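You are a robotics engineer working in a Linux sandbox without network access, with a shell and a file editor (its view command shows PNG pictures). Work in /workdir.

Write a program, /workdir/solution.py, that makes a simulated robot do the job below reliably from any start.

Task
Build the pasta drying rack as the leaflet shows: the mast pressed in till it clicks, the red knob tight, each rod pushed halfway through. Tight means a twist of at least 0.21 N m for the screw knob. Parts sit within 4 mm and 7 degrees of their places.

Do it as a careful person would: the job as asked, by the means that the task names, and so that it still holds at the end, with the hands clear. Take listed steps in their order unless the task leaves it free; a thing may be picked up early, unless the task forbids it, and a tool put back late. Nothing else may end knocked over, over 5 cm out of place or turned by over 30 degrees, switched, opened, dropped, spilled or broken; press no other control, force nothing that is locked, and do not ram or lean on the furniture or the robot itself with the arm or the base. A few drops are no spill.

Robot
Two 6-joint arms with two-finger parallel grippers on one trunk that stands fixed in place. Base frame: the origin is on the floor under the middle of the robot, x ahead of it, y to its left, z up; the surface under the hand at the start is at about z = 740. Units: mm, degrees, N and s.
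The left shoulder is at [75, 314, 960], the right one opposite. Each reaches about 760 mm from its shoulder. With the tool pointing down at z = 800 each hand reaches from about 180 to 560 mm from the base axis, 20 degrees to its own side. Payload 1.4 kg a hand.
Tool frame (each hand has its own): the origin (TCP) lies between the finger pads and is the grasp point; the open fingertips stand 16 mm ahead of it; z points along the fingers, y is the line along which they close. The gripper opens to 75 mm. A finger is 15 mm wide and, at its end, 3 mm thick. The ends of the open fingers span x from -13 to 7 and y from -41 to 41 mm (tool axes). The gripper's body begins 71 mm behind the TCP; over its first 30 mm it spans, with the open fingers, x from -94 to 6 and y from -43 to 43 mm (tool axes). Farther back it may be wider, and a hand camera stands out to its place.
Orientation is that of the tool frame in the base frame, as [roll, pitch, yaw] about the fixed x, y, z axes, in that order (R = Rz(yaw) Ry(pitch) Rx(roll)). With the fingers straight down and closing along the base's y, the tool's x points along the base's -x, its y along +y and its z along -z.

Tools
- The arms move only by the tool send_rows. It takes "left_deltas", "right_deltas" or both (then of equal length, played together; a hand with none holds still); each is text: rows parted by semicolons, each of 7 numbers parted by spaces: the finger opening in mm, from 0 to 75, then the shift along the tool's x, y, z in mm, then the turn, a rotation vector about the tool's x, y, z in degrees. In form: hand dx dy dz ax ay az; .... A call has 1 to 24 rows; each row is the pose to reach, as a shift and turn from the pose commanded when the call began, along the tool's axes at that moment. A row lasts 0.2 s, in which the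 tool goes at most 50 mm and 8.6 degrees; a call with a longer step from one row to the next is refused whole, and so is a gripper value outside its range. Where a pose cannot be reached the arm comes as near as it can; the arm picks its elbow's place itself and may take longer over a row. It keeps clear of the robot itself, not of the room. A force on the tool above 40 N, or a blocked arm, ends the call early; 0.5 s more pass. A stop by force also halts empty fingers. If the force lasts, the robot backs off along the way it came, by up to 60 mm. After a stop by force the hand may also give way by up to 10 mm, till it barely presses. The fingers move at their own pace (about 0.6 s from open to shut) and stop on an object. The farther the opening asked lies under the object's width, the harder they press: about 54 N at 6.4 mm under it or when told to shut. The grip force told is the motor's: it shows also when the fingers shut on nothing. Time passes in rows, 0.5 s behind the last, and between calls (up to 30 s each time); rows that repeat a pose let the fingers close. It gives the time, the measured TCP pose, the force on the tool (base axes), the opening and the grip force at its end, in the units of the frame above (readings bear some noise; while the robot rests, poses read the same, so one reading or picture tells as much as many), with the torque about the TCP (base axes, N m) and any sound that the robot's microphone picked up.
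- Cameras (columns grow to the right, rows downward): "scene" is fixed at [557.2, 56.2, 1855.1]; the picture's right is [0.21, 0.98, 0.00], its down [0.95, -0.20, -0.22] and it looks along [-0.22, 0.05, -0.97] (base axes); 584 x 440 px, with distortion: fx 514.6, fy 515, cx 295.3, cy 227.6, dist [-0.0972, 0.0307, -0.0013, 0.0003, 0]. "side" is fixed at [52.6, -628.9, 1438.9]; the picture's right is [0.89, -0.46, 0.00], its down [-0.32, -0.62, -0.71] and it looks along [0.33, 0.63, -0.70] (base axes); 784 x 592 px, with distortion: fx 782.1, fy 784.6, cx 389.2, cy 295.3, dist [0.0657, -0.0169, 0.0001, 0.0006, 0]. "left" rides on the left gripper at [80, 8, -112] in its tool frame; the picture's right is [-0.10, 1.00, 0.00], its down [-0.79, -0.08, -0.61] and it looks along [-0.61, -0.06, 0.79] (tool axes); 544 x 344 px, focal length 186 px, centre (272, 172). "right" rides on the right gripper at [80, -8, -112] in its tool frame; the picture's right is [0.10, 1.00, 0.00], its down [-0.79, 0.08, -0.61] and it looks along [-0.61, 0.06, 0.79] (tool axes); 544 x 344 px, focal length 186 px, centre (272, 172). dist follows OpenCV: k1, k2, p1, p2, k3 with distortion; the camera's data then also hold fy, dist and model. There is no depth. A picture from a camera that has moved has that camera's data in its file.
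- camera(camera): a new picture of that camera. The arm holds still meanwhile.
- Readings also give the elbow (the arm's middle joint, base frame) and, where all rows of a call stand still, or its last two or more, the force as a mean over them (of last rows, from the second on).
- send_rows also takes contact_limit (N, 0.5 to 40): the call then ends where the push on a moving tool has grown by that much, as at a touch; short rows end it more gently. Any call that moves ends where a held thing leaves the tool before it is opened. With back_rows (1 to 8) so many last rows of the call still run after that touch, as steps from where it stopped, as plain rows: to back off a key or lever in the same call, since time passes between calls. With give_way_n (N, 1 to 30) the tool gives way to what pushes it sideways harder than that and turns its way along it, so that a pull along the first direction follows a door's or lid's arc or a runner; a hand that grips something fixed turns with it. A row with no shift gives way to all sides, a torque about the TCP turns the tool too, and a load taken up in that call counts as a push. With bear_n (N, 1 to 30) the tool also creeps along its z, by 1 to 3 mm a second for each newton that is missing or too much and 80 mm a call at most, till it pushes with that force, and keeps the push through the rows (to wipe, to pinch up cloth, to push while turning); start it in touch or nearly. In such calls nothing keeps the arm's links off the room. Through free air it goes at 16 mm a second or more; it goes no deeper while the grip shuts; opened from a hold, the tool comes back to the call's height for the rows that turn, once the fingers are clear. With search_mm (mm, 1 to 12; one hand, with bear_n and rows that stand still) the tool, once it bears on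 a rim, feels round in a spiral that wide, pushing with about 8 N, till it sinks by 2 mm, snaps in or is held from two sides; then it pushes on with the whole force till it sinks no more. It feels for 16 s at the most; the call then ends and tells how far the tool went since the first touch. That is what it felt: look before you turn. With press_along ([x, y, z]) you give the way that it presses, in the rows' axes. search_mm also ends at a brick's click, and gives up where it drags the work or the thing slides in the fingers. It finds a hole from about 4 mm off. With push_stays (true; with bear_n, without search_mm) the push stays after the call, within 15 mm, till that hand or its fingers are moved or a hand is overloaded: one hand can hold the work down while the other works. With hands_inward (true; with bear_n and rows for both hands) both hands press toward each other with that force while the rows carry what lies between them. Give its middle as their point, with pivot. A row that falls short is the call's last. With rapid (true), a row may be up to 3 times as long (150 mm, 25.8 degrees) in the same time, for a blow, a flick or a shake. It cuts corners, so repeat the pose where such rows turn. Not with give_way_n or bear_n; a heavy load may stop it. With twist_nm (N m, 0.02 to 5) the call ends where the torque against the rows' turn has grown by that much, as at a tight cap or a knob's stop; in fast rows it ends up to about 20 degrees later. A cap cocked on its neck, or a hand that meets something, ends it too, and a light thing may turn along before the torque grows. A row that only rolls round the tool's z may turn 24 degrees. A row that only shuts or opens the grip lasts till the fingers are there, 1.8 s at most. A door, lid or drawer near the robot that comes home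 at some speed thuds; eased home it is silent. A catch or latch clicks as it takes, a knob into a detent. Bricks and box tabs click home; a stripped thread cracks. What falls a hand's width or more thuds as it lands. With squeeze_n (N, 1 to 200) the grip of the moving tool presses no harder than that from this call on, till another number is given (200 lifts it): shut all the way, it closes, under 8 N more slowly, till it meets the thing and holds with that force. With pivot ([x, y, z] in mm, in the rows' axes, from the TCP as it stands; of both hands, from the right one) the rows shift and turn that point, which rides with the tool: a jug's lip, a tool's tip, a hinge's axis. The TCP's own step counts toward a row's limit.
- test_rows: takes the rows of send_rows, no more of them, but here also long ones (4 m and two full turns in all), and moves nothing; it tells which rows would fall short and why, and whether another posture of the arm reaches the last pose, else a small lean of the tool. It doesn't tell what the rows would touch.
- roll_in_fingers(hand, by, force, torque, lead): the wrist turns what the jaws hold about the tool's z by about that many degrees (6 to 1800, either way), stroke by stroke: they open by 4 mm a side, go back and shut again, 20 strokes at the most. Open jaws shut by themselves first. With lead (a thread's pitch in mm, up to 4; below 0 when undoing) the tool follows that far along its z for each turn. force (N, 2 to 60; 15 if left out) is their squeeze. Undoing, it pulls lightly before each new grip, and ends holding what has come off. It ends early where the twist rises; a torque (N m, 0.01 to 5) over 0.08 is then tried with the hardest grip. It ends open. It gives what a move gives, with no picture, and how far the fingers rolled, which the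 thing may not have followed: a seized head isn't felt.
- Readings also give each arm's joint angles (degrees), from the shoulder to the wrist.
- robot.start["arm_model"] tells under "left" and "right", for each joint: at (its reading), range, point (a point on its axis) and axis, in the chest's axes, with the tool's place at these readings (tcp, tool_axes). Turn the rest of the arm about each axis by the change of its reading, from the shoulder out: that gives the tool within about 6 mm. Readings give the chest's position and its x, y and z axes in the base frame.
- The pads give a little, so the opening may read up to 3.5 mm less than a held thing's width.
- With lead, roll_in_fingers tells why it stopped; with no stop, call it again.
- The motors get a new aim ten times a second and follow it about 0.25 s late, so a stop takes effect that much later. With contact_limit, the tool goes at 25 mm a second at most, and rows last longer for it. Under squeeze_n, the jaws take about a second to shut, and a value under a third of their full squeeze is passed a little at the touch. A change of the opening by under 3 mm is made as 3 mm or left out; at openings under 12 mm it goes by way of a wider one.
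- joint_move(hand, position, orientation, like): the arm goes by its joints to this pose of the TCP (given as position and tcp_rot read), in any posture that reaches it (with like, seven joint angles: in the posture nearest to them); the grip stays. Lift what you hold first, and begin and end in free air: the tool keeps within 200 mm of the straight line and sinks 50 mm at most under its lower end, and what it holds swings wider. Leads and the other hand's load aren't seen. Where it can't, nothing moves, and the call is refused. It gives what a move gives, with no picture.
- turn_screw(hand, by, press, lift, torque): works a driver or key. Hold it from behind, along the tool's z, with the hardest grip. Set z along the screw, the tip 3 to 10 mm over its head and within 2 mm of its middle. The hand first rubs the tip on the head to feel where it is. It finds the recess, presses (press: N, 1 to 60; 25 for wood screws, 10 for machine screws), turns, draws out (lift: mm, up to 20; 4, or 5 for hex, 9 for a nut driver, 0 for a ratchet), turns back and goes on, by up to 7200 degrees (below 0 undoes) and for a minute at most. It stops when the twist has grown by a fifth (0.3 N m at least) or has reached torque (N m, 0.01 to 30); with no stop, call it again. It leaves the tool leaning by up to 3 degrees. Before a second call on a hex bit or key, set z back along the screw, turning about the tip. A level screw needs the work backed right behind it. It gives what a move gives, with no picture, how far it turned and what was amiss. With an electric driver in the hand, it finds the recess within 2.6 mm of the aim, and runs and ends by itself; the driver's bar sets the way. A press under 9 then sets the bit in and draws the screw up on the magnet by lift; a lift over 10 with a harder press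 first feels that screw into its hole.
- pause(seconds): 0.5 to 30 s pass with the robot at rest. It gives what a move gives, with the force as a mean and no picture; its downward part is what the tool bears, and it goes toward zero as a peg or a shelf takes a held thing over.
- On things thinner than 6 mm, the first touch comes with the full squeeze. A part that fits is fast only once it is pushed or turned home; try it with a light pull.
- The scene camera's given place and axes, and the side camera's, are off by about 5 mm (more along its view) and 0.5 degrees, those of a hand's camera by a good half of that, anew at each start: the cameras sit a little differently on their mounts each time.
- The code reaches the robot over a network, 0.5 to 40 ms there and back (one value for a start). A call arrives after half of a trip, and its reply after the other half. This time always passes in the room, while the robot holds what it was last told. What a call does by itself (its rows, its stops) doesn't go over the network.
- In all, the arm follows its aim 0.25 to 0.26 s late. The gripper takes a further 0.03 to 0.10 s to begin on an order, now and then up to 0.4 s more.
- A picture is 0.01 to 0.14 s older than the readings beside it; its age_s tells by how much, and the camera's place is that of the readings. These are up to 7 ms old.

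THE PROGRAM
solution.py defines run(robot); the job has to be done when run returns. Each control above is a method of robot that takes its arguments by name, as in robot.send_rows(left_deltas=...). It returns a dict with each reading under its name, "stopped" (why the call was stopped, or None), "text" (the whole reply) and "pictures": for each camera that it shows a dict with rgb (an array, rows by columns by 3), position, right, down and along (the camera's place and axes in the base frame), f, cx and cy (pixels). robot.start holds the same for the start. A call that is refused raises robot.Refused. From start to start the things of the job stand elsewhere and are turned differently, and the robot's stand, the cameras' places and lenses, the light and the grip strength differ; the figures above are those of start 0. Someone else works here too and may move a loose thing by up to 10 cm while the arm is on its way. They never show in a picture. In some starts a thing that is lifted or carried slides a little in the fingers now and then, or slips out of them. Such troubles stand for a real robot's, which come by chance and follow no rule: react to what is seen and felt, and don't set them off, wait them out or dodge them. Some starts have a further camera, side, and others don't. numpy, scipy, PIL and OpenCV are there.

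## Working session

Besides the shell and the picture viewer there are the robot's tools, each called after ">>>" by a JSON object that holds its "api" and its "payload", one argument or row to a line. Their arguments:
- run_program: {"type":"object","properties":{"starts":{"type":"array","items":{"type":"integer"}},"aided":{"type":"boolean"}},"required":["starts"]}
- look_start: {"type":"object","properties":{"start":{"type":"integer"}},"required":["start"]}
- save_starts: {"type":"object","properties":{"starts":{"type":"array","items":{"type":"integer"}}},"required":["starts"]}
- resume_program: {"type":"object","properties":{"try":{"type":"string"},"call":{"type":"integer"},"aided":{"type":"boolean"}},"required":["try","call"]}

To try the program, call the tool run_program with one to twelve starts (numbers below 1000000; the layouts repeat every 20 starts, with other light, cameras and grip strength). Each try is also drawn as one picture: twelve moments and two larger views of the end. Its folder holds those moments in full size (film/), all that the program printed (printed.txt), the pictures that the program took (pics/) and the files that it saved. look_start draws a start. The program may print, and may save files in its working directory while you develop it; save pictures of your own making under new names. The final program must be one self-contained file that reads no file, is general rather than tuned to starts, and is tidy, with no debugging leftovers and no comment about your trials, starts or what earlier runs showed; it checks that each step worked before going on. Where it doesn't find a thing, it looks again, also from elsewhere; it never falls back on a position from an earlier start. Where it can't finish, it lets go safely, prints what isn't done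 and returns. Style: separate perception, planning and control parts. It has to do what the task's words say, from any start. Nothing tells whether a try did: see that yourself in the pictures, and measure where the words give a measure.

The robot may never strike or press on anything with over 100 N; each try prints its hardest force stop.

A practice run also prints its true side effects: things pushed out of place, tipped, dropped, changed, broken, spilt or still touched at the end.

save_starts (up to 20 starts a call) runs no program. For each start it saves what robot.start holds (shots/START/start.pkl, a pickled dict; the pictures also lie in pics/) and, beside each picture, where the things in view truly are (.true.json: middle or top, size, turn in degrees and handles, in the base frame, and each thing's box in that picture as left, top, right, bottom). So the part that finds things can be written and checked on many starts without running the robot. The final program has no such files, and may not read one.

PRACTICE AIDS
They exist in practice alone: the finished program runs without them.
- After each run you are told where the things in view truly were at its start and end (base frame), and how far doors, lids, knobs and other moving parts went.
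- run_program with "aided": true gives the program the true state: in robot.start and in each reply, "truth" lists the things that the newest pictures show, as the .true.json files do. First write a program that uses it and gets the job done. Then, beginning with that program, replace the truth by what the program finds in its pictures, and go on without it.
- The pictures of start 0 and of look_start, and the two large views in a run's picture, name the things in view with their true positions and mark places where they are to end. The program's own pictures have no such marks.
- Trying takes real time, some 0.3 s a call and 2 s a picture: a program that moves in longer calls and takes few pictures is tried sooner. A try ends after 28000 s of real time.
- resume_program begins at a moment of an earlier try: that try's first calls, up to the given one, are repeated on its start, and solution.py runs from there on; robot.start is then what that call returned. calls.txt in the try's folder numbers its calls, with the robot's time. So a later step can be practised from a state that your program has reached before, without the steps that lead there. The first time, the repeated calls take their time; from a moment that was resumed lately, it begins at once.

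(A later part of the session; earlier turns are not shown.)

```bash
cd /workdir && cat src/a_*.py src/b_*.py
```

```text
"""Builds the pasta drying rack with two soft arms, guided by the hand cameras."""
import collections
import copy
import functools
import itertools

import cv2
import numpy as np
from scipy.sparse.csgraph import dijkstra
from scipy.spatial import ConvexHull
from scipy.spatial.transform import Rotation

cv2.setNumThreads(1)

# =====================================================================================
# Geometry: poses are 4 x 4 matrices, lengths are mm and angles degrees
# =====================================================================================

EX, EY, EZ = np.eye(3)


def unit(v):
    v = np.asarray(v, float)
    return v / (np.linalg.norm(v, axis=-1, keepdims=True) + 1e-12)


def cross(a, b):
    a, b = np.asarray(a), np.asarray(b)
    return np.stack([a[..., 1] * b[..., 2] - a[..., 2] * b[..., 1], a[..., 2] * b[..., 0] - a[..., 0] * b[..., 2],
                     a[..., 0] * b[..., 1] - a[..., 1] * b[..., 0]], -1)


def shift(x=0.0, y=0.0, z=0.0):
    pose = np.eye(4)
    pose[:3, 3] = x, y, z
    return pose


def turn(rotvec):
    """The pose that turns by a rotation vector."""
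    x, y, z = np.radians(rotvec)
    angle = np.sqrt(x * x + y * y + z * z) + 1e-12
    k = np.array([[0, -z, y], [z, 0, -x], [-y, x, 0]]) / angle
    pose = np.eye(4)
    pose[:3, :3] += np.sin(angle) * k + (1 - np.cos(angle)) * k @ k
    return pose


def rot_x(angle):
    return turn((angle, 0, 0))


def rot_y(angle):
    return turn((0, angle, 0))


def rot_z(angle):
    return turn((0, 0, angle))


def frame(origin, x, y, z):
    pose = np.eye(4)
    pose[:3] = np.column_stack([x, y, z, origin])
    return pose


def inverse(pose):
    return np.linalg.inv(pose)


def place(pose, points):
    return np.asarray(points) @ pose[:3, :3].T + pose[:3, 3]


def rotvec_of(pose):
    return Rotation.from_matrix(pose[:3, :3]).as_rotvec(degrees=True)


def difference(a, b):
    """Shift and turn (base axes, about the pose's own origin) that take pose b to pose a."""
    return np.r_[a[:3, 3] - b[:3, 3], rotvec_of(a[:3, :3] @ b[:3, :3].T)]


def nudged(pose, step):
    moved = pose.copy()
    moved[:3, :3] = turn(step[3:])[:3, :3] @ pose[:3, :3]
    moved[:3, 3] += step[:3]
    return moved


def stepped(step):
    """The pose that shifts by step[:3] and turns by step[3:]."""
    return nudged(np.eye(4), step)


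def adjoint(pose):
    """Takes a step in the pose's own axes to a twist (mm, radians) about the base frame's origin."""
    matrix = np.zeros((6, 6))
    matrix[:3, :3], matrix[3:, 3:] = pose[:3, :3], np.radians(pose[:3, :3])
    matrix[:3, 3:] = cross(pose[:3, 3], matrix[3:, 3:].T).T
    return matrix


def blend(a, b, share):
    return nudged(a, difference(b, a) * share)


def heading(vector):
    return np.degrees(np.arctan2(vector[1], vector[0]))


def wrapped(angle, period=360.0):
    return (angle + period / 2) % period - period / 2


def angle_between(a, b):
    return np.degrees(np.arccos(np.clip(unit(a) @ unit(b), -1, 1)))


class Solid:
    """A convex solid, as corner points and as face planes."""

    def __init__(self, corners):
        self.corners = np.asarray(corners, float)
        self.planes = np.unique(np.round(ConvexHull(self.corners).equations, 5), axis=0)
        self.middle = (self.corners.min(0) + self.corners.max(0)) / 2
        self.radius = np.linalg.norm(self.corners - self.middle, axis=1).max()

    def clearance(self, points):
        """About how far points lie outside (below 0: inside)."""
        return (points @ self.planes[:, :3].T + self.planes[:, 3]).max(-1)

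    def entry(self, eye, points, grow=0.0):
        """The share of the way from eye to each point at which the solid begins (inf: never)."""
        height = self.planes[:, :3] @ eye + self.planes[:, 3] - grow
        slope = (points - eye) @ self.planes[:, :3].T
        share = -height / np.where(np.abs(slope) < 1e-9, 1e-9, slope)
        first = np.where(slope <= -1e-9, share, -np.inf).max(1)
        last = np.where(slope > -1e-9, share, np.inf).min(1)
        return np.where((first < last) & (last > 0), first, np.inf)


def box(x, y, z):
    return Solid(list(itertools.product(x, y, z)))


def drum(radius, z, sides=12, x=0.0):
    ring = np.radians(np.arange(sides) * 360 / sides)
    return Solid([(x + radius * np.cos(a), radius * np.sin(a), h) for a in ring for h in z])


class Frame:
    """Something with a pose, which stands in the room or rides on a parent frame."""

    def __init__(self, offset, parent=None):
        self.offset, self.parent, self.slot = offset, parent, None

    @property
    def pose(self):
        return self.offset if self.parent is None else self.parent.pose @ self.offset

    def rides_on(self, other):
        return self.parent is not None and (self.parent is other or self.parent.rides_on(other))

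    def twists(self, count):
        """How the frame moves with each of the estimator's unknowns."""
        twists = np.zeros((6, count)) if self.parent is None else self.parent.twists(count)
        if self.slot is not None:
            twists[:, self.slot] += self.own_twists()
        return twists

    def own_twists(self):
        return adjoint(self.pose)

    def correct(self, step):
        self.offset = self.offset @ stepped(step)


# =====================================================================================
# The parts: each has its origin in the middle of its bottom face and z along its axis
# =====================================================================================

WOOD, BROWN, RED, MARBLE, STEEL, BLACK, MAT = range(7)
TABLE_Z = 740.0


class Shape:
    """Solids, for hiding and for clearance, and edge samples, for fitting to pictures.

    A sample is a point on the core line of a rounded edge, with the line's direction, the rounding's
    radius and the normals of the two faces that meet. The limb of a cylinder has side = 1 or -1.
    """

    def __init__(self, material):
        self.material = material
        self.solids = []
        self._rows = []

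    def _sample(self, point, along, radius, face_a, face_b, side=0, inner=False, material=None):
        self._rows.append([*point, *along, *face_a, *face_b, radius, side, inner,
                           self.material if material is None else material])

    def add_box(self, x, y, z, roundings=(0.5, 0.5, 0.5), top=True, bottom=True):
        self.solids.append(box(x, y, z))
        span = np.array([x, y, z], float)
        for k, rounding in enumerate(roundings):
            i, j = (k + 1) % 3, (k + 2) % 3
            length = span[k, 1] - span[k, 0] - 4
            count = int(np.clip(length / 3, 2, 24))
            for end_i, end_j in itertools.product((0, 1), repeat=2):
                a, b = np.eye(3)[i] * (2 * end_i - 1), np.eye(3)[j] * (2 * end_j - 1)
                if (a[2] + b[2] > 0 and not top) or (a[2] + b[2] < 0 and not bottom):
                    continue
                for n in range(count):
                    point = np.zeros(3)
                    point[[i, j, k]] = span[i, end_i], span[j, end_j], span[k, 0] + 2 + length * (n + 0.5) / count
                    self._sample(point - rounding * (a + b), np.eye(3)[k], rounding, a, b)
        return self

    def add_drum(self, radius, z, rounding=0.6, count=32, top=True, bottom=True, material=None):
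        self.solids.append(drum(radius, z))
        steps = int(np.clip((z[1] - z[0] - 3) / 3, 1, 50))
        for n, side in itertools.product(range(steps), (1, -1)):
            height = z[0] + 1.5 + (z[1] - z[0] - 3) * (n + 0.5) / steps
            self._sample((0, 0, height), EZ, radius, EX, EX, side, material=material)
        for height, up, wanted in ((z[0], -EZ, bottom), (z[1], EZ, top)):
            for a in np.radians(np.arange(count) * 360 / count) if wanted else ():
                out = np.array([np.cos(a), np.sin(a), 0])
                self._sample(out * (radius - rounding) + EZ * height - up * rounding, cross(EZ, out), rounding, out, up,
                             material=material)
        return self

    def add_solid(self, solid):
        self.solids.append(solid)
        return self

    def add_square_hole(self, width, height, up):
        for out, n in itertools.product((EX, EY, -EX, -EY), np.linspace(-0.32, 0.32, 4)):
            along = cross(EZ, out)
            self._sample((out / 2 + along * n) * width + EZ * height, along, 0, up, -out, inner=True)
        return self

    def add_round_hole(self, middle, radius, normal, count=12):
        u = unit(cross(normal, (0.6, 0.0, 0.8)))
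        for a in np.radians(np.arange(count) * 360 / count):
            out = u * np.cos(a) + cross(normal, u) * np.sin(a)
            self._sample(np.asarray(middle) + out * radius, cross(normal, out), 0, normal, -out, inner=True)
        return self

    def done(self):
        rows = np.array(self._rows, float).reshape(-1, 16)
        self.point, self.along, self.face_a, self.face_b = (rows[:, k:k + 3] for k in (0, 3, 6, 9))
        self.radius, self.side = rows[:, 12], rows[:, 13]
        self.inner, self.materials = rows[:, 14] > 0, rows[:, 15].astype(int)
        self.corners = np.vstack([solid.corners for solid in self.solids])
        self.middle = (self.corners.min(0) + self.corners.max(0)) / 2
        self.size = np.ptp(self.corners, axis=0)
        return self


def both(half):
    return -half, half


BLOCK_HEIGHT, SPACER_HEIGHT, COLLAR_HEIGHT, KNOB_HEIGHT, FOOT_HEIGHT = 24.0, 26.0, 9.0, 26.0, 30.0
BLOCK_LENGTH = {"short block": 84.0, "medium block": 112.0, "long block": 140.0}
TENON, SHOULDER, SHAFT_TOP, MAST_LENGTH = 18.5, 168.5, 291.5, 317.0
ROD_LENGTH, ROD_HOLE_INSET = 260.0, 14.0


def block_shape(length):
    shape = Shape(WOOD).add_box(both(length / 2), both(18), (0, BLOCK_HEIGHT))
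    shape.add_square_hole(17.5, BLOCK_HEIGHT, EZ).add_square_hole(17.5, 0, -EZ)
    for end, side in itertools.product((1, -1), repeat=2):
        shape.add_round_hole((end * (length / 2 - ROD_HOLE_INSET), side * 18, BLOCK_HEIGHT / 2), 5.7, side * EY)
    return shape.done()


SHAPES = {name: block_shape(length) for name, length in BLOCK_LENGTH.items()}
SHAPES.update({
    "foot": Shape(MARBLE).add_box(both(70), both(70), (0, FOOT_HEIGHT), (1.5, 1.5, 1.5))
    .add_square_hole(23, FOOT_HEIGHT, EZ).done(),
    "mast": Shape(WOOD).add_box(both(10.2), both(10.2), (0, TENON), (2, 2, 0.5), top=False)
    .add_box(both(14), both(14), (TENON, SHOULDER)).add_box(both(8.2), both(8.2), (SHOULDER, SHAFT_TOP), (2.8, 2.8, 0.5), bottom=False)
    .add_drum(3.4, (SHAFT_TOP, MAST_LENGTH), 1.2, count=8, bottom=False, material=STEEL).done(),
    "spacer": Shape(BROWN).add_box(both(14), both(14), (0, SPACER_HEIGHT))
    .add_square_hole(17.5, SPACER_HEIGHT, EZ).add_square_hole(17.5, 0, -EZ).done(),
    "collar": Shape(BROWN).add_drum(20, (0, COLLAR_HEIGHT), count=40)
    .add_round_hole((0, 0, COLLAR_HEIGHT), 4.4, EZ).add_round_hole((0, 0, 0), 4.4, -EZ).done(),
    "knob": Shape(RED).add_drum(11, (0, 7), top=False).add_drum(16, (7, 21))
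    .add_drum(14, (21, KNOB_HEIGHT), bottom=False).done(),
    "rod": Shape(WOOD).add_drum(5, (0, ROD_LENGTH), 1.0, count=10).done(),
    "rod rest": Shape(BROWN).add_box(both(108), (72, 88), (0, 12)).add_box(both(108), (-88, -72), (0, 12))
    .add_box(both(8), both(72), (0, 4)).done(),
    "leaflet": Shape(MARBLE).add_box((0, 2), both(212), (0, 300))
    .add_solid(Solid([(x, y, z) for x, z in ((3, 2), (3, 260), (164, 95)) for y in both(210)])).done(),
})
WEIGHTS = {"mast": 1.05, "short block": 0.4, "medium block": 0.55, "long block": 0.7, "spacer": 0.08, "collar": 0.07,
           "knob": 0.2, "rod": 0.13}
ROUND = ("collar", "knob", "rod")
KIT = ["foot", "mast", *BLOCK_LENGTH, "spacer", "spacer", "collar", "knob"] + ["rod"] * 6


class Lie:
    """A way for a part to lie: its pose from the place on the table under its middle."""

    def __init__(self, kind, tipped=(0, 0, 0), period=180.0, lift=0.0, usual=True):
        corners = place(turn(tipped), SHAPES[kind].corners)
        low, high = corners.min(0), corners.max(0)
        self.kind, self.period, self.usual, self.lift, self.size = kind, period, usual, lift, high - low
        self.pose = shift(*-(low + high)[:2] / 2, lift - low[2]) @ turn(tipped)
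        self.heights = TABLE_Z + lift + self.size[2] * np.array([0, 0.5, 1])

    def at(self, x, y, yaw):
        return shift(x, y, TABLE_Z) @ rot_z(yaw) @ self.pose


LIES = [Lie("foot", period=90), Lie("mast", (0, 90, 0), 360), Lie("rod", (0, 90, 0), lift=12),
        Lie("spacer", period=90), Lie("collar", period=0), Lie("knob", period=0),
        *(Lie(kind) for kind in BLOCK_LENGTH), *(Lie(kind, (90, 0, 0), usual=False) for kind in BLOCK_LENGTH),
        Lie("rod", (0, 90, 0), usual=False), Lie("spacer", (0, 90, 0), usual=False),
        Lie("knob", (0, 180, 0), 0, usual=False), Lie("knob", (0, 90, 0), 360, usual=False)]


class Body(Frame):
    """A shape at a pose."""

    def __init__(self, kind, offset, parent=None, shape=None):
        super().__init__(offset, parent)
        self.kind, self.shape = kind, shape or SHAPES[kind]

    @property
    def middle(self):
        return place(self.pose, self.shape.middle)

    def at(self, pose):
        return Body(self.kind, pose, shape=self.shape)
```

```bash
cd /workdir && cat src/h_*.py
```

```text
# =====================================================================================
# Control: the robot, its soft arms and its cameras
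# =====================================================================================

class Setback(Exception):
    """A step didn't go as planned; it may be tried afresh."""


class Slipped(Setback):
    """The held part has left the fingers."""


def read_pose(readings, side):
    pose = shift(*readings[side + "_position"])
    pose[:3, :3] = Rotation.from_euler("xyz", readings[side + "_tcp_rot"], degrees=True).as_matrix()
    return pose


def read_motors(readings, side):
    """The motors' angles, from their own readings and that of the tool's pose, since both are rounded."""
    read, sign = readings[side + "_joint angles"], -1 if side == "left" else 1
    motors = np.array([sign * read[0], read[1], read[3], read[4], sign * (read[5] - 90), sign * read[6]])
    poses, weights = SHOULDERS[side] @ links(motors), np.repeat((0.4, 0.9), 3)
    effect = weights[:, None] * joint_effects(poses, poses[6, :3, 3])
    return motors + np.linalg.solve(effect.T @ effect + np.eye(6), effect.T @ (weights * difference(read_pose(readings, side), poses[6])))


class Friction:
    """Learns how far each motor trails its aim: by a bias, and by a drag against the way that it goes."""

    def __init__(self):
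        self.surplus, self.covariance = np.zeros((6, 2)), np.tile(np.diag([0.25, 0.2]) ** 2, (6, 1, 1))

    def lag(self, motors, ways):
        usual = JOINT_FRICTION + LOAD_FRICTION * np.abs(weight_torques(motors))
        return self.surplus[:, 0] + ways * (usual + self.surplus[:, 1])

    def forget(self, travel):
        kept = np.exp(-travel / 70)
        self.surplus *= kept
        self.covariance = self.covariance * kept ** 2 + Friction().covariance * (1 - kept ** 2 + 0.02)

    def learn(self, motors, ways, lag):
        """Takes in the lag of the joints that have just gone their ways (1 or -1; 0 for the others)."""
        rows = np.column_stack([np.abs(ways), ways])
        spread = np.einsum("jab,jb->ja", self.covariance, rows)
        gain = spread / ((spread * rows).sum(1, keepdims=True) + 0.15 ** 2)
        self.surplus += gain * np.clip(lag - self.lag(motors, ways), -0.7, 0.7)[:, None]
        self.covariance -= gain[:, :, None] * spread[:, None]


class Arm:
    """Moves one arm in true joint angles. Its aims lead the motors by their friction and by the push that is wanted."""

    STEP_SCATTER = np.array([0.1, 0.2, 0.2, 0.15, 0.12, 0.15])

    def __init__(self, rig, side):
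        self.rig, self.side, self.hand, self.friction = rig, side, Hand(side), Friction()
        rig.estimator.add(self.hand.parent, (6, 4, 4, 0.5, 0.7, 0.3))
        rig.estimator.add(self.hand, Hand.ERROR_SIGMA)
        self.hand.set_motors(read_motors(rig.readings, side))
        self.aim, self.ways = self.hand.motors, np.zeros(6)
        mount = inverse(read_pose(rig.readings, side)) @ given_pose(rig.readings["pictures"][side])
        self.camera = rig.estimator.add(Frame(mount, self.hand), (1.8, 1.8, 2.2, 0.3, 0.3, 0.3))
        self.opening, self.width, self.held, self.lifted = MAX_OPENING, MAX_OPENING, None, False

    @property
    def lag(self):
        return self.aim - self.hand.motors

    def take_readings(self, readings):
        motors = read_motors(readings, self.side)
        moved = np.abs(motors - self.hand.motors)
        self.hand.trail = np.where(moved > 0.15, -np.sign(self.aim - motors), self.hand.trail)
        lag, band = self.aim - motors - self.carrying(self.hand.angles), 1.3 * self.friction.lag(motors, np.array([[-1], [1]]))
        self.hand.strain = JOINT_STIFFNESS * (np.clip(lag, band[0] - 0.2, band[1] + 0.2) + motors - self.aim)
        if moved.max() > 0.12:
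            self.rig.estimator.fade(self.hand, moved.max())
            self.friction.forget(moved[1:].max())
        self.hand.set_motors(motors)
        self.hand.opening = readings[self.side + "_grip_width"]

    def send(self, aims, **options):
        """Sends the motors through the aims, one a row, with rows put in where a step is too long."""
        aims = np.vstack([self.aim, np.clip(aims, JOINT_RANGES[:, 0] + 0.3, JOINT_RANGES[:, 1] - 0.5)])
        aims[1:, 2] = np.maximum(aims[1:, 2], STRAIGHT_ELBOW)
        counts = np.ceil(self._strides(aims) / 1.15 + 1e-6).astype(int)
        aims = np.vstack([np.linspace(a, b, count + 1)[1:] for a, b, count in zip(aims, aims[1:], counts)])
        for chunk in np.array_split(aims, -(-len(aims) // 24)):
            local = inverse(links(self.aim)[6]) @ links(chunk)[:, 6]
            rows = np.hstack([local[:, :3, 3], Rotation.from_matrix(local[:, :3, :3]).as_rotvec(degrees=True)])
            text = ";".join(f"{self.opening:.1f} " + " ".join(f"{value:.4f}" for value in row) for row in rows)
            self.aim = chunk[-1]
            reply = self.rig.call("send_rows", **{self.side + "_deltas": text}, **options)
            if reply["stopped"]:
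                self.anchor()
                raise (Slipped if self.held and self.hand.opening < self.width - 6 else Setback)(str(reply["stopped"]))
        return reply

    def _strides(self, postures):
        """The steps between postures, as shares of a brisk row."""
        poses = links(postures)[:, 6]
        local = inverse(poses[:-1]) @ poses[1:]
        return np.max([np.linalg.norm(local[:, :3, 3], axis=1) / 40, np.abs(np.diff(postures, axis=0)).max(1) / 9,
                       np.degrees(Rotation.from_matrix(local[:, :3, :3]).magnitude()) / 7], axis=0)

    def anchor(self):
        """Makes the aim known again, after the robot has changed it."""
        self.aim, self.ways = self.hand.motors, np.zeros(6)
        self.take_readings(self.rig.readings)

    def lead(self, angles, force=(0, 0, 0), point=(0, 0, 0), torque=(0, 0, 0)):
        """How far the aims must lead for the tool to exert a force (N) at a point (tool frame) and a torque (N m)."""
        jacobian = self.hand.jacobian(angles, place(self.hand.pose_at(angles), point))
        return (np.degrees(jacobian[:3]).T @ force / 1000 + jacobian[3:].T @ torque) / JOINT_STIFFNESS

    def pushing(self, force, point=(0, 0, 0), torque=(0, 0, 0)):
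        return functools.partial(self.lead, force=np.asarray(force, float), point=point, torque=np.asarray(torque, float))

    def carrying(self, angles):
        """The lead that bears the load's weight."""
        if not self.held or not self.lifted:
            return np.zeros(6)
        return self.lead(angles, EZ * WEIGHTS[self.held.kind], place(self.held.offset, self.held.shape.middle))

    def aim_for(self, angles, ways, push=None):
        """The aim that takes the joints, going their ways, to true angles. push(angles) gives the lead for a push."""
        motors = self.hand.motors + self.hand.motors_for(angles) - self.hand.motors_for(self.hand.angles)
        return motors + self.friction.lag(motors, ways) + self.carrying(angles) + (push(angles) if push else 0)

    def follow(self, waypoints, pace=1.0, push=None, rest=1, free=True, **options):
        """Goes through true joint angles, easing in and out. If it goes free of all touch, it learns the friction."""
        hand, waypoints = self.hand, np.vstack([self.hand.angles, waypoints])
        if np.isnan(waypoints).any():
            raise Setback("out of reach")
        fine = np.vstack([waypoints[:1]] + [np.linspace(a, b, 9)[1:] for a, b in itertools.pairwise(waypoints)])
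        along = np.r_[0, np.cumsum(self._strides(fine) + 1e-9)]
        count = int(np.ceil(along[-1] / pace + min(2.0, 4 * along[-1] / pace)))
        speeds = np.minimum(np.minimum(np.arange(count) + 0.7, np.arange(count)[::-1] + 0.5), 2.2)
        angles = np.column_stack([np.interp(np.cumsum(speeds) / speeds.sum() * along[-1], along, joint) for joint in fine.T])
        aims, start, self.ways = [], hand.motors, 0.7 * self.ways
        for before, after in itertools.pairwise([hand.angles, *angles]):
            self.ways = np.clip(self.ways + (after - before) / 0.08, -1, 1)
            aims.append(self.aim_for(after, self.ways, push))
        wanted = aims[-1] - self.friction.lag(hand.motors_for(angles[-1]), self.ways) - self.carrying(angles[-1])  # dev
        reply = self.send(aims + aims[-1:] * rest, **options)
        if free and not push:
            ways = np.trunc(self.ways)
            slid = (ways * (hand.motors - start) > 0.1) | (np.abs(hand.motors - start) > 3)
            stuck = ways * (self.lag - self.carrying(hand.angles) - self.friction.lag(hand.motors, ways)) > 0
            self.friction.learn(hand.motors, ways * (slid | stuck), self.lag - self.carrying(hand.angles))
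        trace(self, start, wanted, free and not push)  # dev
        return reply

    def line(self, pose, pace=0.5, **options):
        """Takes the tool straight to a pose."""
        start = self.hand.pose
        miss = difference(pose, start)
        count = int(max(np.linalg.norm(miss[:3]) / 12, np.linalg.norm(miss[3:]) / 4)) + 1
        return self.follow(self.hand.angles_for(np.array([blend(start, pose, (k + 1) / count) for k in range(count)])), pace, **options)

    def trim(self, pose, point, tolerances, axes=None, tries=4):
        """Brings a point of the tool to where it is when the tool has the pose, by the finer joints where they can.

        The tolerances are along and about the axes. Tells whether they were met.
        """
        weights = np.kron(np.eye(2), np.eye(3) if axes is None else axes[:3, :3].T) / np.asarray(tolerances, float)[:, None]
        for attempt in range(tries + 1):
            miss = weights @ difference(pose @ shift(*point), self.hand.pose @ shift(*point))
            note('    trim', attempt, miss * tolerances, level=2)  # dev
            if np.abs(miss).max() < 1 or attempt == tries:
                break
            effect = weights @ self.hand.jacobian(self.hand.angles, place(self.hand.pose, point))
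            options = []
            for used in np.array(list(itertools.product((0, 1), repeat=6))[1:]):
                change = np.linalg.solve(effect.T @ effect * np.outer(used, used) + 0.1 * np.eye(6), used * (effect.T @ miss))
                scatter = (effect ** 2).sum(0) @ (used * self.STEP_SCATTER ** 2)
                options.append((((effect @ change - miss) ** 2).sum() + 0.1 * change @ change + 0.6 * scatter, change))
            self.follow([self.hand.angles + min(options, key=lambda option: option[0])[1]], rest=0)
        return np.abs(miss).max() < 1

    def slacken(self):
        """Sets the aims so that the arm pushes on nothing."""
        self.ways = np.zeros(6)
        self.send([self.aim_for(self.hand.angles, self.ways)])

    def set_opening(self, opening, **options):
        self.opening = opening
        self.send([self.aim] * 2, **options)


class Rig:
    """The robot with all that is known of its arms and cameras."""

    def __init__(self, robot):
        self.robot, self.readings, self.estimator = robot, dict(robot.start), Estimator()
        self.arms = {side: Arm(self, side) for side in SHOULDERS}
        self.cameras, self.casts, self.heard = {}, {}, ""
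        for name in ("scene", *self.arms):
            data = robot.start["pictures"][name]
            self.casts[name] = colour_cast(data["rgb"])
            self.cameras[name] = (self.arms[name].camera if name in self.arms
                                  else self.estimator.add(Frame(given_pose(data)), (4, 4, 8, 0.45, 0.45, 0.45)))
        self.blanks = {side: self.picture(side, robot.start["pictures"][side]).blank() for side in self.arms}

    def other(self, arm):
        return self.arms["left" if arm.side == "right" else "right"]

    def call(self, name, **arguments):
        reply = getattr(self.robot, name)(**arguments)
        self.readings.update(reply)
        self.heard += str(reply.get("heard", ""))
        for arm in self.arms.values():
            arm.take_readings(self.readings)
        return reply

    def picture(self, name, data=None):
        data = data or self.robot.camera(camera=name)["pictures"][name]
        return self.screened(Picture(self.cameras[name], data, self.casts[name]))

    def screened(self, picture):
        """The picture, with the robot as it now stands in the way of its view."""
        picture.screens = [STAND] + [body for arm in self.arms.values() for body in arm_bodies(arm.hand)]
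        return picture
```

```bash
cd /workdir && cat src/c_*.py src/f_*.py
```

```text
# =====================================================================================
# The arms: kinematics, their errors, and the room that they take up
# =====================================================================================

SHOULDERS = {"left": shift(60, 300, 960), "right": shift(60, -300, 960)}
JOINT_AXES = (2, 1, 1, 1, 0, 2)
JOINT_PLACES = np.array([(0, 0, 0), (20, 0, 0), (0, 0, 264), (-60, 0, 245), (0, 0, 74), (0, 0, 0)], float)
TOOL_PLACE = np.array([44.0, 0.0, 166.3])
JOINT_RANGES = np.array([(-148, 173), (-88, 118), (2, 175), (-88, 88), (-88, 88), (-118, 118)], float)
JOINT_STIFFNESS = np.radians([80, 80, 80, 10, 10, 10])
JOINT_FRICTION = np.array([0.45, 0.55, 0.55, 0.65, 0.65, 0.6])
LOAD_FRICTION = np.array([0.0, 0.06, 0.04, 0.15, 0.3, 0.0])
MAX_OPENING, STRAIGHT_ELBOW = 75.0, 16.0


def links(angles):
    """The poses of the six links and of the tool, from the shoulder, for any number of postures."""
    radians = np.radians(angles)
    poses = np.tile(np.eye(4), radians.shape[:-1] + (7, 1, 1))
    poses[..., :6, :3, 3], poses[..., 6, :3, 3] = JOINT_PLACES, TOOL_PLACE
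    cos, sin = np.cos(radians), np.sin(radians)
    for k, axis in enumerate(JOINT_AXES):
        i, j = (axis + 1) % 3, (axis + 2) % 3
        poses[..., k, i, i] = poses[..., k, j, j] = cos[..., k]
        poses[..., k, j, i], poses[..., k, i, j] = sin[..., k], -sin[..., k]
    for k in range(1, 7):
        poses[..., k, :, :] = poses[..., k - 1, :, :] @ poses[..., k, :, :]
    return poses


def joint_lines(poses):
    """A point on each joint's axis, and the axis, from the links' poses."""
    return poses[..., :6, :3, 3], np.stack([poses[..., k, :3, axis] for k, axis in enumerate(JOINT_AXES)], -2)


def joint_effects(poses, point):
    """How a point on the tool shifts (mm) and how the tool turns (degrees) for a degree of each joint."""
    points, axes = joint_lines(poses)
    return np.hstack([cross(np.radians(axes), point - points), axes]).T


def posture(tool):
    """The joint angles for tool poses given from the shoulder; nan where they are out of reach."""
    axes = tool[..., :3, :3]
    wrist = tool[..., :3, 3] - axes @ TOOL_PLACE
    swing = np.arctan2(wrist[..., 1], wrist[..., 0])
    cos, sin = np.cos(swing)[..., None], np.sin(swing)[..., None]
    ahead, aside = cos * axes[..., 0, :] + sin * axes[..., 1, :], cos * axes[..., 1, :] - sin * axes[..., 0, :]
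    pitch = (np.arctan2(ahead[..., 2], axes[..., 2, 2]) + 1) % (2 * np.pi) - 1
    out = np.hypot(wrist[..., 0], wrist[..., 1]) - JOINT_PLACES[1, 0] - JOINT_PLACES[4, 2] * np.sin(pitch)
    up = wrist[..., 2] - JOINT_PLACES[4, 2] * np.cos(pitch)
    upper, fore = np.linalg.norm(JOINT_PLACES[2:4], axis=1)
    cosine = (out ** 2 + up ** 2 - upper ** 2 - fore ** 2) / (2 * upper * fore)
    bend = np.arccos(np.where(np.abs(cosine) < 1, cosine, np.nan))
    lean = np.arctan2(out, up) - np.arctan2(fore * np.sin(bend), upper + fore * np.cos(bend))
    elbow = bend - np.arctan2(JOINT_PLACES[3, 0], JOINT_PLACES[3, 2])
    return np.degrees(np.stack([swing, lean, elbow, pitch - lean - elbow, -np.arcsin(np.clip(aside[..., 2], -1, 1)),
                                np.arctan2(aside[..., 0], aside[..., 1])], -1))


def weight_torques(angles):
    """About what torque (N m) the arm's own weight puts on each joint."""
    poses = links(angles)
    points, axes = joint_lines(poses)
    torques = np.zeros(np.shape(angles))
    for link, middle, mass in ((1, (0, 0, 132), 1.3), (2, (-30, 0, 122), 1.0), (3, (0, 0, 74), 0.8), (5, (0, 0, 80), 0.7)):
        arms = (poses[..., link, :3, :] @ (*middle, 1))[..., None, :] - points
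        torques[..., :link + 1] += (cross(arms, EZ * -9.81e-3 * mass) * axes).sum(-1)[..., :link + 1]
    return torques


class Hand(Frame):
    """The true tool frame. A joint lies off its motor by a fixed offset, by sag, by play and by a passing rest."""

    USUAL_ERRORS = np.array([(0, 0, 0, 0, 0, 0), (0, 0.03, 0.05, 0.35, 0.5, 0), (0.15, 0, 0, 0.08, 0.12, 0.1), (0,) * 6])
    ERROR_SIGMA = np.array([(1.5, 2, 2, 3, 3, 3), (0.01, 0.1, 0.15, 0.3, 0.4, 0.01), (0.05, 0.01, 0.01, 0.05, 0.07, 0.06),
                            (0.06, 0.09, 0.09, 0.13, 0.12, 0.1)])

    def __init__(self, side):
        super().__init__(np.eye(4), Frame(SHOULDERS[side]))
        self.side, self.errors, self.opening = side, self.USUAL_ERRORS, MAX_OPENING
        self.trail, self.strain = np.zeros(6), np.zeros(6)
        self.set_motors(np.zeros(6))

    def _causes(self, motors):
        torques = weight_torques(motors) + self.strain
        return np.stack([np.ones_like(torques), torques, np.clip(self.trail + 10 * torques, -1, 1), np.ones_like(torques)], -2)

    def set_motors(self, motors):
        self.motors, self.causes = motors, self._causes(motors)
        self.correct(np.zeros(self.errors.size))

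    def correct(self, step):
        self.errors = self.errors + step.reshape(self.errors.shape)
        self.angles = self.motors + (self.errors * self.causes).sum(0)
        self.offset = links(self.angles)[6]

    def jacobian(self, angles, point):
        return joint_effects(self.parent.pose @ links(angles), point)

    def own_twists(self):
        twists = self.jacobian(self.angles, np.zeros(3))
        twists[3:] = np.radians(twists[3:])
        return np.hstack([twists * cause for cause in self.causes])

    def motors_for(self, angles):
        return angles - (self.errors * self._causes(angles - self.errors[0])).sum(-2)

    def angles_for(self, poses):
        return posture(inverse(self.parent.pose) @ poses)

    def pose_at(self, angles):
        return self.parent.pose @ links(angles)[..., 6, :, :]

    def leeway(self, angles):
        """How many degrees the tightest joint has left; far below 0 for what is out of reach."""
        motors = angles - self.errors[0]
        spare = np.minimum(motors - JOINT_RANGES[:, 0], JOINT_RANGES[:, 1] - motors)
        spare[..., 2] = np.minimum(spare[..., 2], (np.minimum(motors, angles)[..., 2] - STRAIGHT_ELBOW) / 1.5)
        return np.nan_to_num(spare.min(-1), nan=-99.0)


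def chain(start, end, count):
    """A row of balls (x, y, z, radius)."""
    return np.linspace(start, end, count)


def finger_balls(side, opening):
    """Balls along the rims of a finger, which is a wedge that flares toward the tool's -x."""
    rims = np.vstack([chain((3.2, 2, 13.2, 2.8), (-5.5, 2, 13.2, 2.8), 3),
                      chain((3, 2.2, 8, 3), (2, 4.5, -16, 5), 5), chain((1, 8, -27, 8), (-3, 15, -54, 15), 3),
                      chain((-10, 2.2, 9, 3), (-32, 4.5, -18, 5), 7), chain((-42, 8, -32, 8), (-62, 15, -54, 13), 3),
                      [(-6, 3, -2, 4), (-14, 5, -18, 7), (-20, 11, -38, 13), (-32, 15, -56, 15),
                       (-78, 8, -58, 10), (-78, 22, -58, 10), (-89, 8, -60, 8), (-89, 22, -60, 8)]])
    return rims * (1, side, 1, 1) + (0, side * opening / 2, 0, 0)


def tool_balls(side, opening):
    """The first FINGER_BALLS of them are the fingers."""
    lens = 8 if side == "left" else -8
    plate = [(x, y, -80, 13) for x in (-83, -63, -44, -24, -4) for y in (-36, -18, 0, 18, 36)]
    racks = [(x, y * (opening / 2 + 20), -72, 14) for x in (-72, -44, -16, -4) for y in (1, -1)]
    return np.vstack([finger_balls(1, opening), finger_balls(-1, opening), plate, racks, [(-82, 0, -106, 19)],
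                      chain((-44, 0, -108, 32), (-44, 0, -178, 33), 4), chain((-5, lens, -121, 8), (70, lens, -121, 8), 6),
                      [(87, lens, -121, 17)]])


FINGER_BALLS = 2 * len(finger_balls(1, 0))
LINK_BALLS = {1: chain((0, 0, 40, 46), (0, 0, 264, 48), 6),
              2: np.vstack([[(-45, 0, 15, 54)], chain((-60, 0, 55, 42), (-60, 0, 245, 45), 6)]),
              3: np.array([(-45, 0, 74, 37), (-70, 0, 74, 37), (-35, 0, 25, 44)], float)}


def arm_balls(hand, angles, opening, load=()):
    """The balls of the tool, then of its load, then of the links: middles for each posture, and radii."""
    poses = hand.parent.pose @ links(angles)
    groups = [(6, np.vstack([tool_balls(hand.side, opening), np.reshape(load, (-1, 4))])), *LINK_BALLS.items()]
    middles = [balls[:, :3] @ np.swapaxes(poses[..., k, :3, :3], -1, -2) + poses[..., k, None, :3, 3] for k, balls in groups]
    return np.concatenate(middles, -2), np.concatenate([balls[:, 3] for _, balls in groups])


@functools.lru_cache(32)
def tool_shape(opening):
    tool = Shape(BLACK).add_solid(box((-94, 6), both(max(45, opening / 2 + 33)), (-92, -66)))
    tool.add_solid(drum(30, (-200, -92), 8, -44)).add_solid(box((-94, -70), both(16), (-118, -92)))
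    tool.add_solid(box((-15, 75), both(13), (-128, -116))).add_solid(box((88, 106), both(20), (-137, -106)))
    outlines = ([(6, 16, 3), (-9, 16, 3), (6, -20, 10), (-38, -20, 10)], [(6, -20, 10), (-38, -20, 10), (7, -40, 20), (-62, -40, 20)],
                [(7, -40, 20), (-62, -40, 20), (7, -54, 31), (-94, -54, 31), (7, -66, 31), (-94, -66, 31)])
    for side, outline in itertools.product((1, -1), outlines):
        tool.add_solid(Solid([(x, side * (opening / 2 + y), z) for x, z, thick in outline for y in (0, thick)]))
    return tool


def arm_bodies(hand, angles=None, opening=None):
    """The arm as solids: as it is, or as it would be."""
    poses, tool = hand.parent.pose @ links(hand.angles if angles is None else angles), tool_shape(round(opening or hand.opening))
    bodies = [Body("hand", np.eye(4), hand, tool) if angles is None else Body("hand", poses[6], shape=tool)]
    return bodies + [Body("link", poses[k], shape=shape) for k, shape in LINK_SHAPES.items()]


LINK_SHAPES = {1: Shape(BLACK).add_solid(drum(44, (-115, 300), 8)), 2: Shape(BLACK).add_solid(drum(46, (-20, 280), 8, -55)),
               3: Shape(BLACK).add_solid(box((-100, -10), both(34), (0, 108)))}
STAND = Body("stand", np.eye(4), shape=Shape(BLACK).add_solid(box((-80, 170), both(425), (792, 850)))
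             .add_solid(box((-85, -15), both(35), (850, 1400))).add_solid(box((-170, 60), both(120), (1400, 1650)))
             .add_solid(box((18, 102), (258, 342), (850, 995))).add_solid(box((18, 102), (-342, -258), (850, 995))))


# =====================================================================================
# Planning: clearances and paths
# =====================================================================================

FAR = 30.0
TRANSIT_MARGIN = 12.0


def load_balls(body, pose):
    """Balls round a body, which is at the pose in the tool frame."""
    balls = []
    for solid in body.shape.solids:
        half = np.ptp(solid.corners, axis=0) / 2
        way, radius = np.eye(3)[half.argmax()] * half.max(), np.hypot(*np.sort(half)[:2])
        count = int(np.clip(2 * half.max() / radius, 2, 22))
        ends = place(pose, [solid.middle - way * (1 - 1 / count), solid.middle + way * (1 - 1 / count)])
        balls.append(chain((*ends[0], radius), (*ends[1], radius), count))
    return np.vstack(balls)


def furniture(table):
    """The table, and a wall at each of its three far edges."""
    (front, right), (back, left) = table
    top = Shape(MAT).add_solid(box((front - 10, 2000), both(2000), (TABLE_Z - 200, TABLE_Z)))
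    walls = Shape(MAT).add_solid(box((back - 10, 2000), both(2000), (0, 2000)))
    walls.add_solid(box(both(2000), (-2000, right - 10), (0, 2000))).add_solid(box((front, 2000), (left + 30, 2000), (0, 930)))
    return [Body("table", np.eye(4), shape=top), Body("walls", np.eye(4), shape=walls)]


class Room:
    """What one arm has to keep clear of, as things stand at one moment."""

    def __init__(self, hand, bodies):
        self.hand, self.bodies, self.solids = hand, list(bodies), []
        for body in bodies:
            pose = body.pose
            back, grow = inverse(pose), {"hand": 12.0, "link": 12.0, "stand": 8.0}.get(body.kind, 0.0)
            self.solids += [(body, place(pose, solid.middle), solid.radius + grow, solid.planes @ back - (0, 0, 0, grow))
                            for solid in body.shape.solids]

    def without(self, bodies, also=()):
        return Room(self.hand, [body for body in self.bodies if body not in bodies] + list(also))

    def gap(self, balls):
        """The least gap between balls and all but the table."""
        return min(((planes[:, :3] @ balls[:, :3].T + planes[:, 3:]).max(0) - balls[:, 3]).min()
                   for body, _, _, planes in self.solids if body.kind != "table")

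    def clearance(self, angles, opening, load=(), touch=(), floor=True):
        """For each posture the least gap, less an allowance for the bulky parts.

        The load may meet what is in touch. Without floor, the fingertips and the load may meet the table.
        """
        angles = np.reshape(angles, (-1, 6))
        if len(angles) > 300:
            return np.concatenate([self.clearance(part, opening, load, touch, floor) for part in np.array_split(angles, 2)])
        middles, radii = arm_balls(self.hand, np.nan_to_num(angles), opening, load)
        number = np.arange(len(radii))
        first_link = len(radii) - sum(len(balls) for balls in LINK_BALLS.values())
        is_load, is_link = (number >= first_link - len(load)) & (number < first_link), number >= first_link
        upper_arm = is_link & (number < first_link + len(LINK_BALLS[1]))
        is_tip = (number < FINGER_BALLS) & (radii < 4.2)
        radii = radii + np.where(is_link, 8, np.where(is_load | (number < FINGER_BALLS), 0, 2))
        gaps, squares = np.full(middles.shape[:2], FAR), (middles ** 2).sum(-1)
        low, high = middles.min((0, 1)), middles.max((0, 1))
        for body, middle, radius, planes in self.solids:
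            if np.linalg.norm(middle - np.clip(middle, low, high)) < radius + FAR + radii.max():
                near = squares - 2 * middles @ middle + middle @ middle < (radius + radii + FAR) ** 2
                near[:, (is_load & (body in touch)) | (upper_arm & (body is STAND))] = False
                if body.kind == "table" and not floor:
                    near[:, is_load | is_tip] = False
                near = np.nonzero(near)
                gaps[near] = np.minimum(gaps[near], (planes[:, :3] @ middles[near].T + planes[:, 3:]).max(0) - radii[near[1]])
        far_out = is_load | ((number < first_link - len(load)) & (number >= first_link - len(load) - 3))
        for mine, own in ((far_out, is_link), ((number < first_link) & (number % 3 == 0), upper_arm)):
            between = np.linalg.norm(middles[:, mine, None] - middles[:, None, own], axis=-1) - radii[own]
            gaps[:, mine] = np.minimum(gaps[:, mine], between.min(-1) - radii[mine] + TRANSIT_MARGIN)
        return np.where(np.isnan(angles).any(1), -99.0, gaps.min(1))

    def path(self, start, goal, opening, load=(), margin=TRANSIT_MARGIN):
        """Postures from start to goal, between which the joints can go straight; None if none is found."""
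        rng, nodes = np.random.default_rng(0), np.array([start, goal])
        at_ends = self.clearance(nodes, opening, load) - 1

        def passable(i, j):
            length = travel(nodes[i], nodes[j])
            shares = np.linspace(0, 1, int(length / 10) + 2)
            needed = np.full(len(shares), margin)
            for node, way in ((i, shares), (j, 1 - shares)):
                if node < 2:
                    needed = np.minimum(needed, at_ends[node] + 0.1 * length * way)
            postures = nodes[i] + shares[:, None] * (nodes[j] - nodes[i])
            return all((self.clearance(postures[k::step], opening, load) >= needed[k::step]).all()
                       for k, step in ((len(shares) // 8, max(len(shares) // 4, 1)), (0, 1)))

        checked = {}
        for attempt in range(5):
            if attempt:
                fresh = self._detours(start, goal, attempt, rng)
                fresh = fresh[self.hand.leeway(fresh) > 3]
                nodes = np.vstack([nodes, fresh[self.clearance(fresh, opening, load) > margin + 2][:20]])
            costs = travel(nodes[:, None], nodes[None]) + 40
            for _ in range(60):
                for (i, j), free in checked.items():
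                    costs[i, j] = costs[j, i] = costs[i, j] if free else 0
                before, route = dijkstra(costs, indices=1, return_predecessors=True)[1], [0]
                while before[route[-1]] >= 0:
                    route.append(before[route[-1]])
                if route[-1] != 1:
                    break
                for pair in (tuple(sorted(pair)) for pair in itertools.pairwise(route)):
                    if pair not in checked:
                        checked[pair] = passable(*pair)
                    if not checked[pair]:
                        break
                else:
                    return nodes[route]
        return None

    def _detours(self, start, goal, attempt, rng):
        """Postures to go by: at first the ends lifted or drawn back, later chance ones."""
        if attempt > 1:
            around = start + rng.uniform(0, 1, (60, 1)).round() * (goal - start) * rng.uniform(0.6, 1, (60, 6))
            return around + rng.normal(size=(60, 6)) * (10, 12, 10, 14, 14, 18) * (attempt - 1) - (0, 10, 0, 0, 0, 0)
        ends = np.array([start, goal, (start + goal) / 2])
        poses = self.hand.pose_at(ends[:2])
        moved = [shift(0, 0, 70) @ poses, poses @ shift(0, 0, -70), shift(0, 0, 150) @ poses]
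        return np.vstack([*map(self.hand.angles_for, moved), *(ends - (0, lean, bend, 0, 0, 0) for lean, bend in ((15, 5), (35, -10))),
                          np.column_stack([ends[:, 0], np.tile(FOLDED[1:], (3, 1))])])


FOLDED = np.array([0, -50, 125, 55, 0, 0], float)


def travel(a, b):
    """About how far (mm) the farthest bit of the arm goes between two postures."""
    return np.linalg.norm((a - b) * (8, 8, 7, 5, 4, 3), axis=-1)
```

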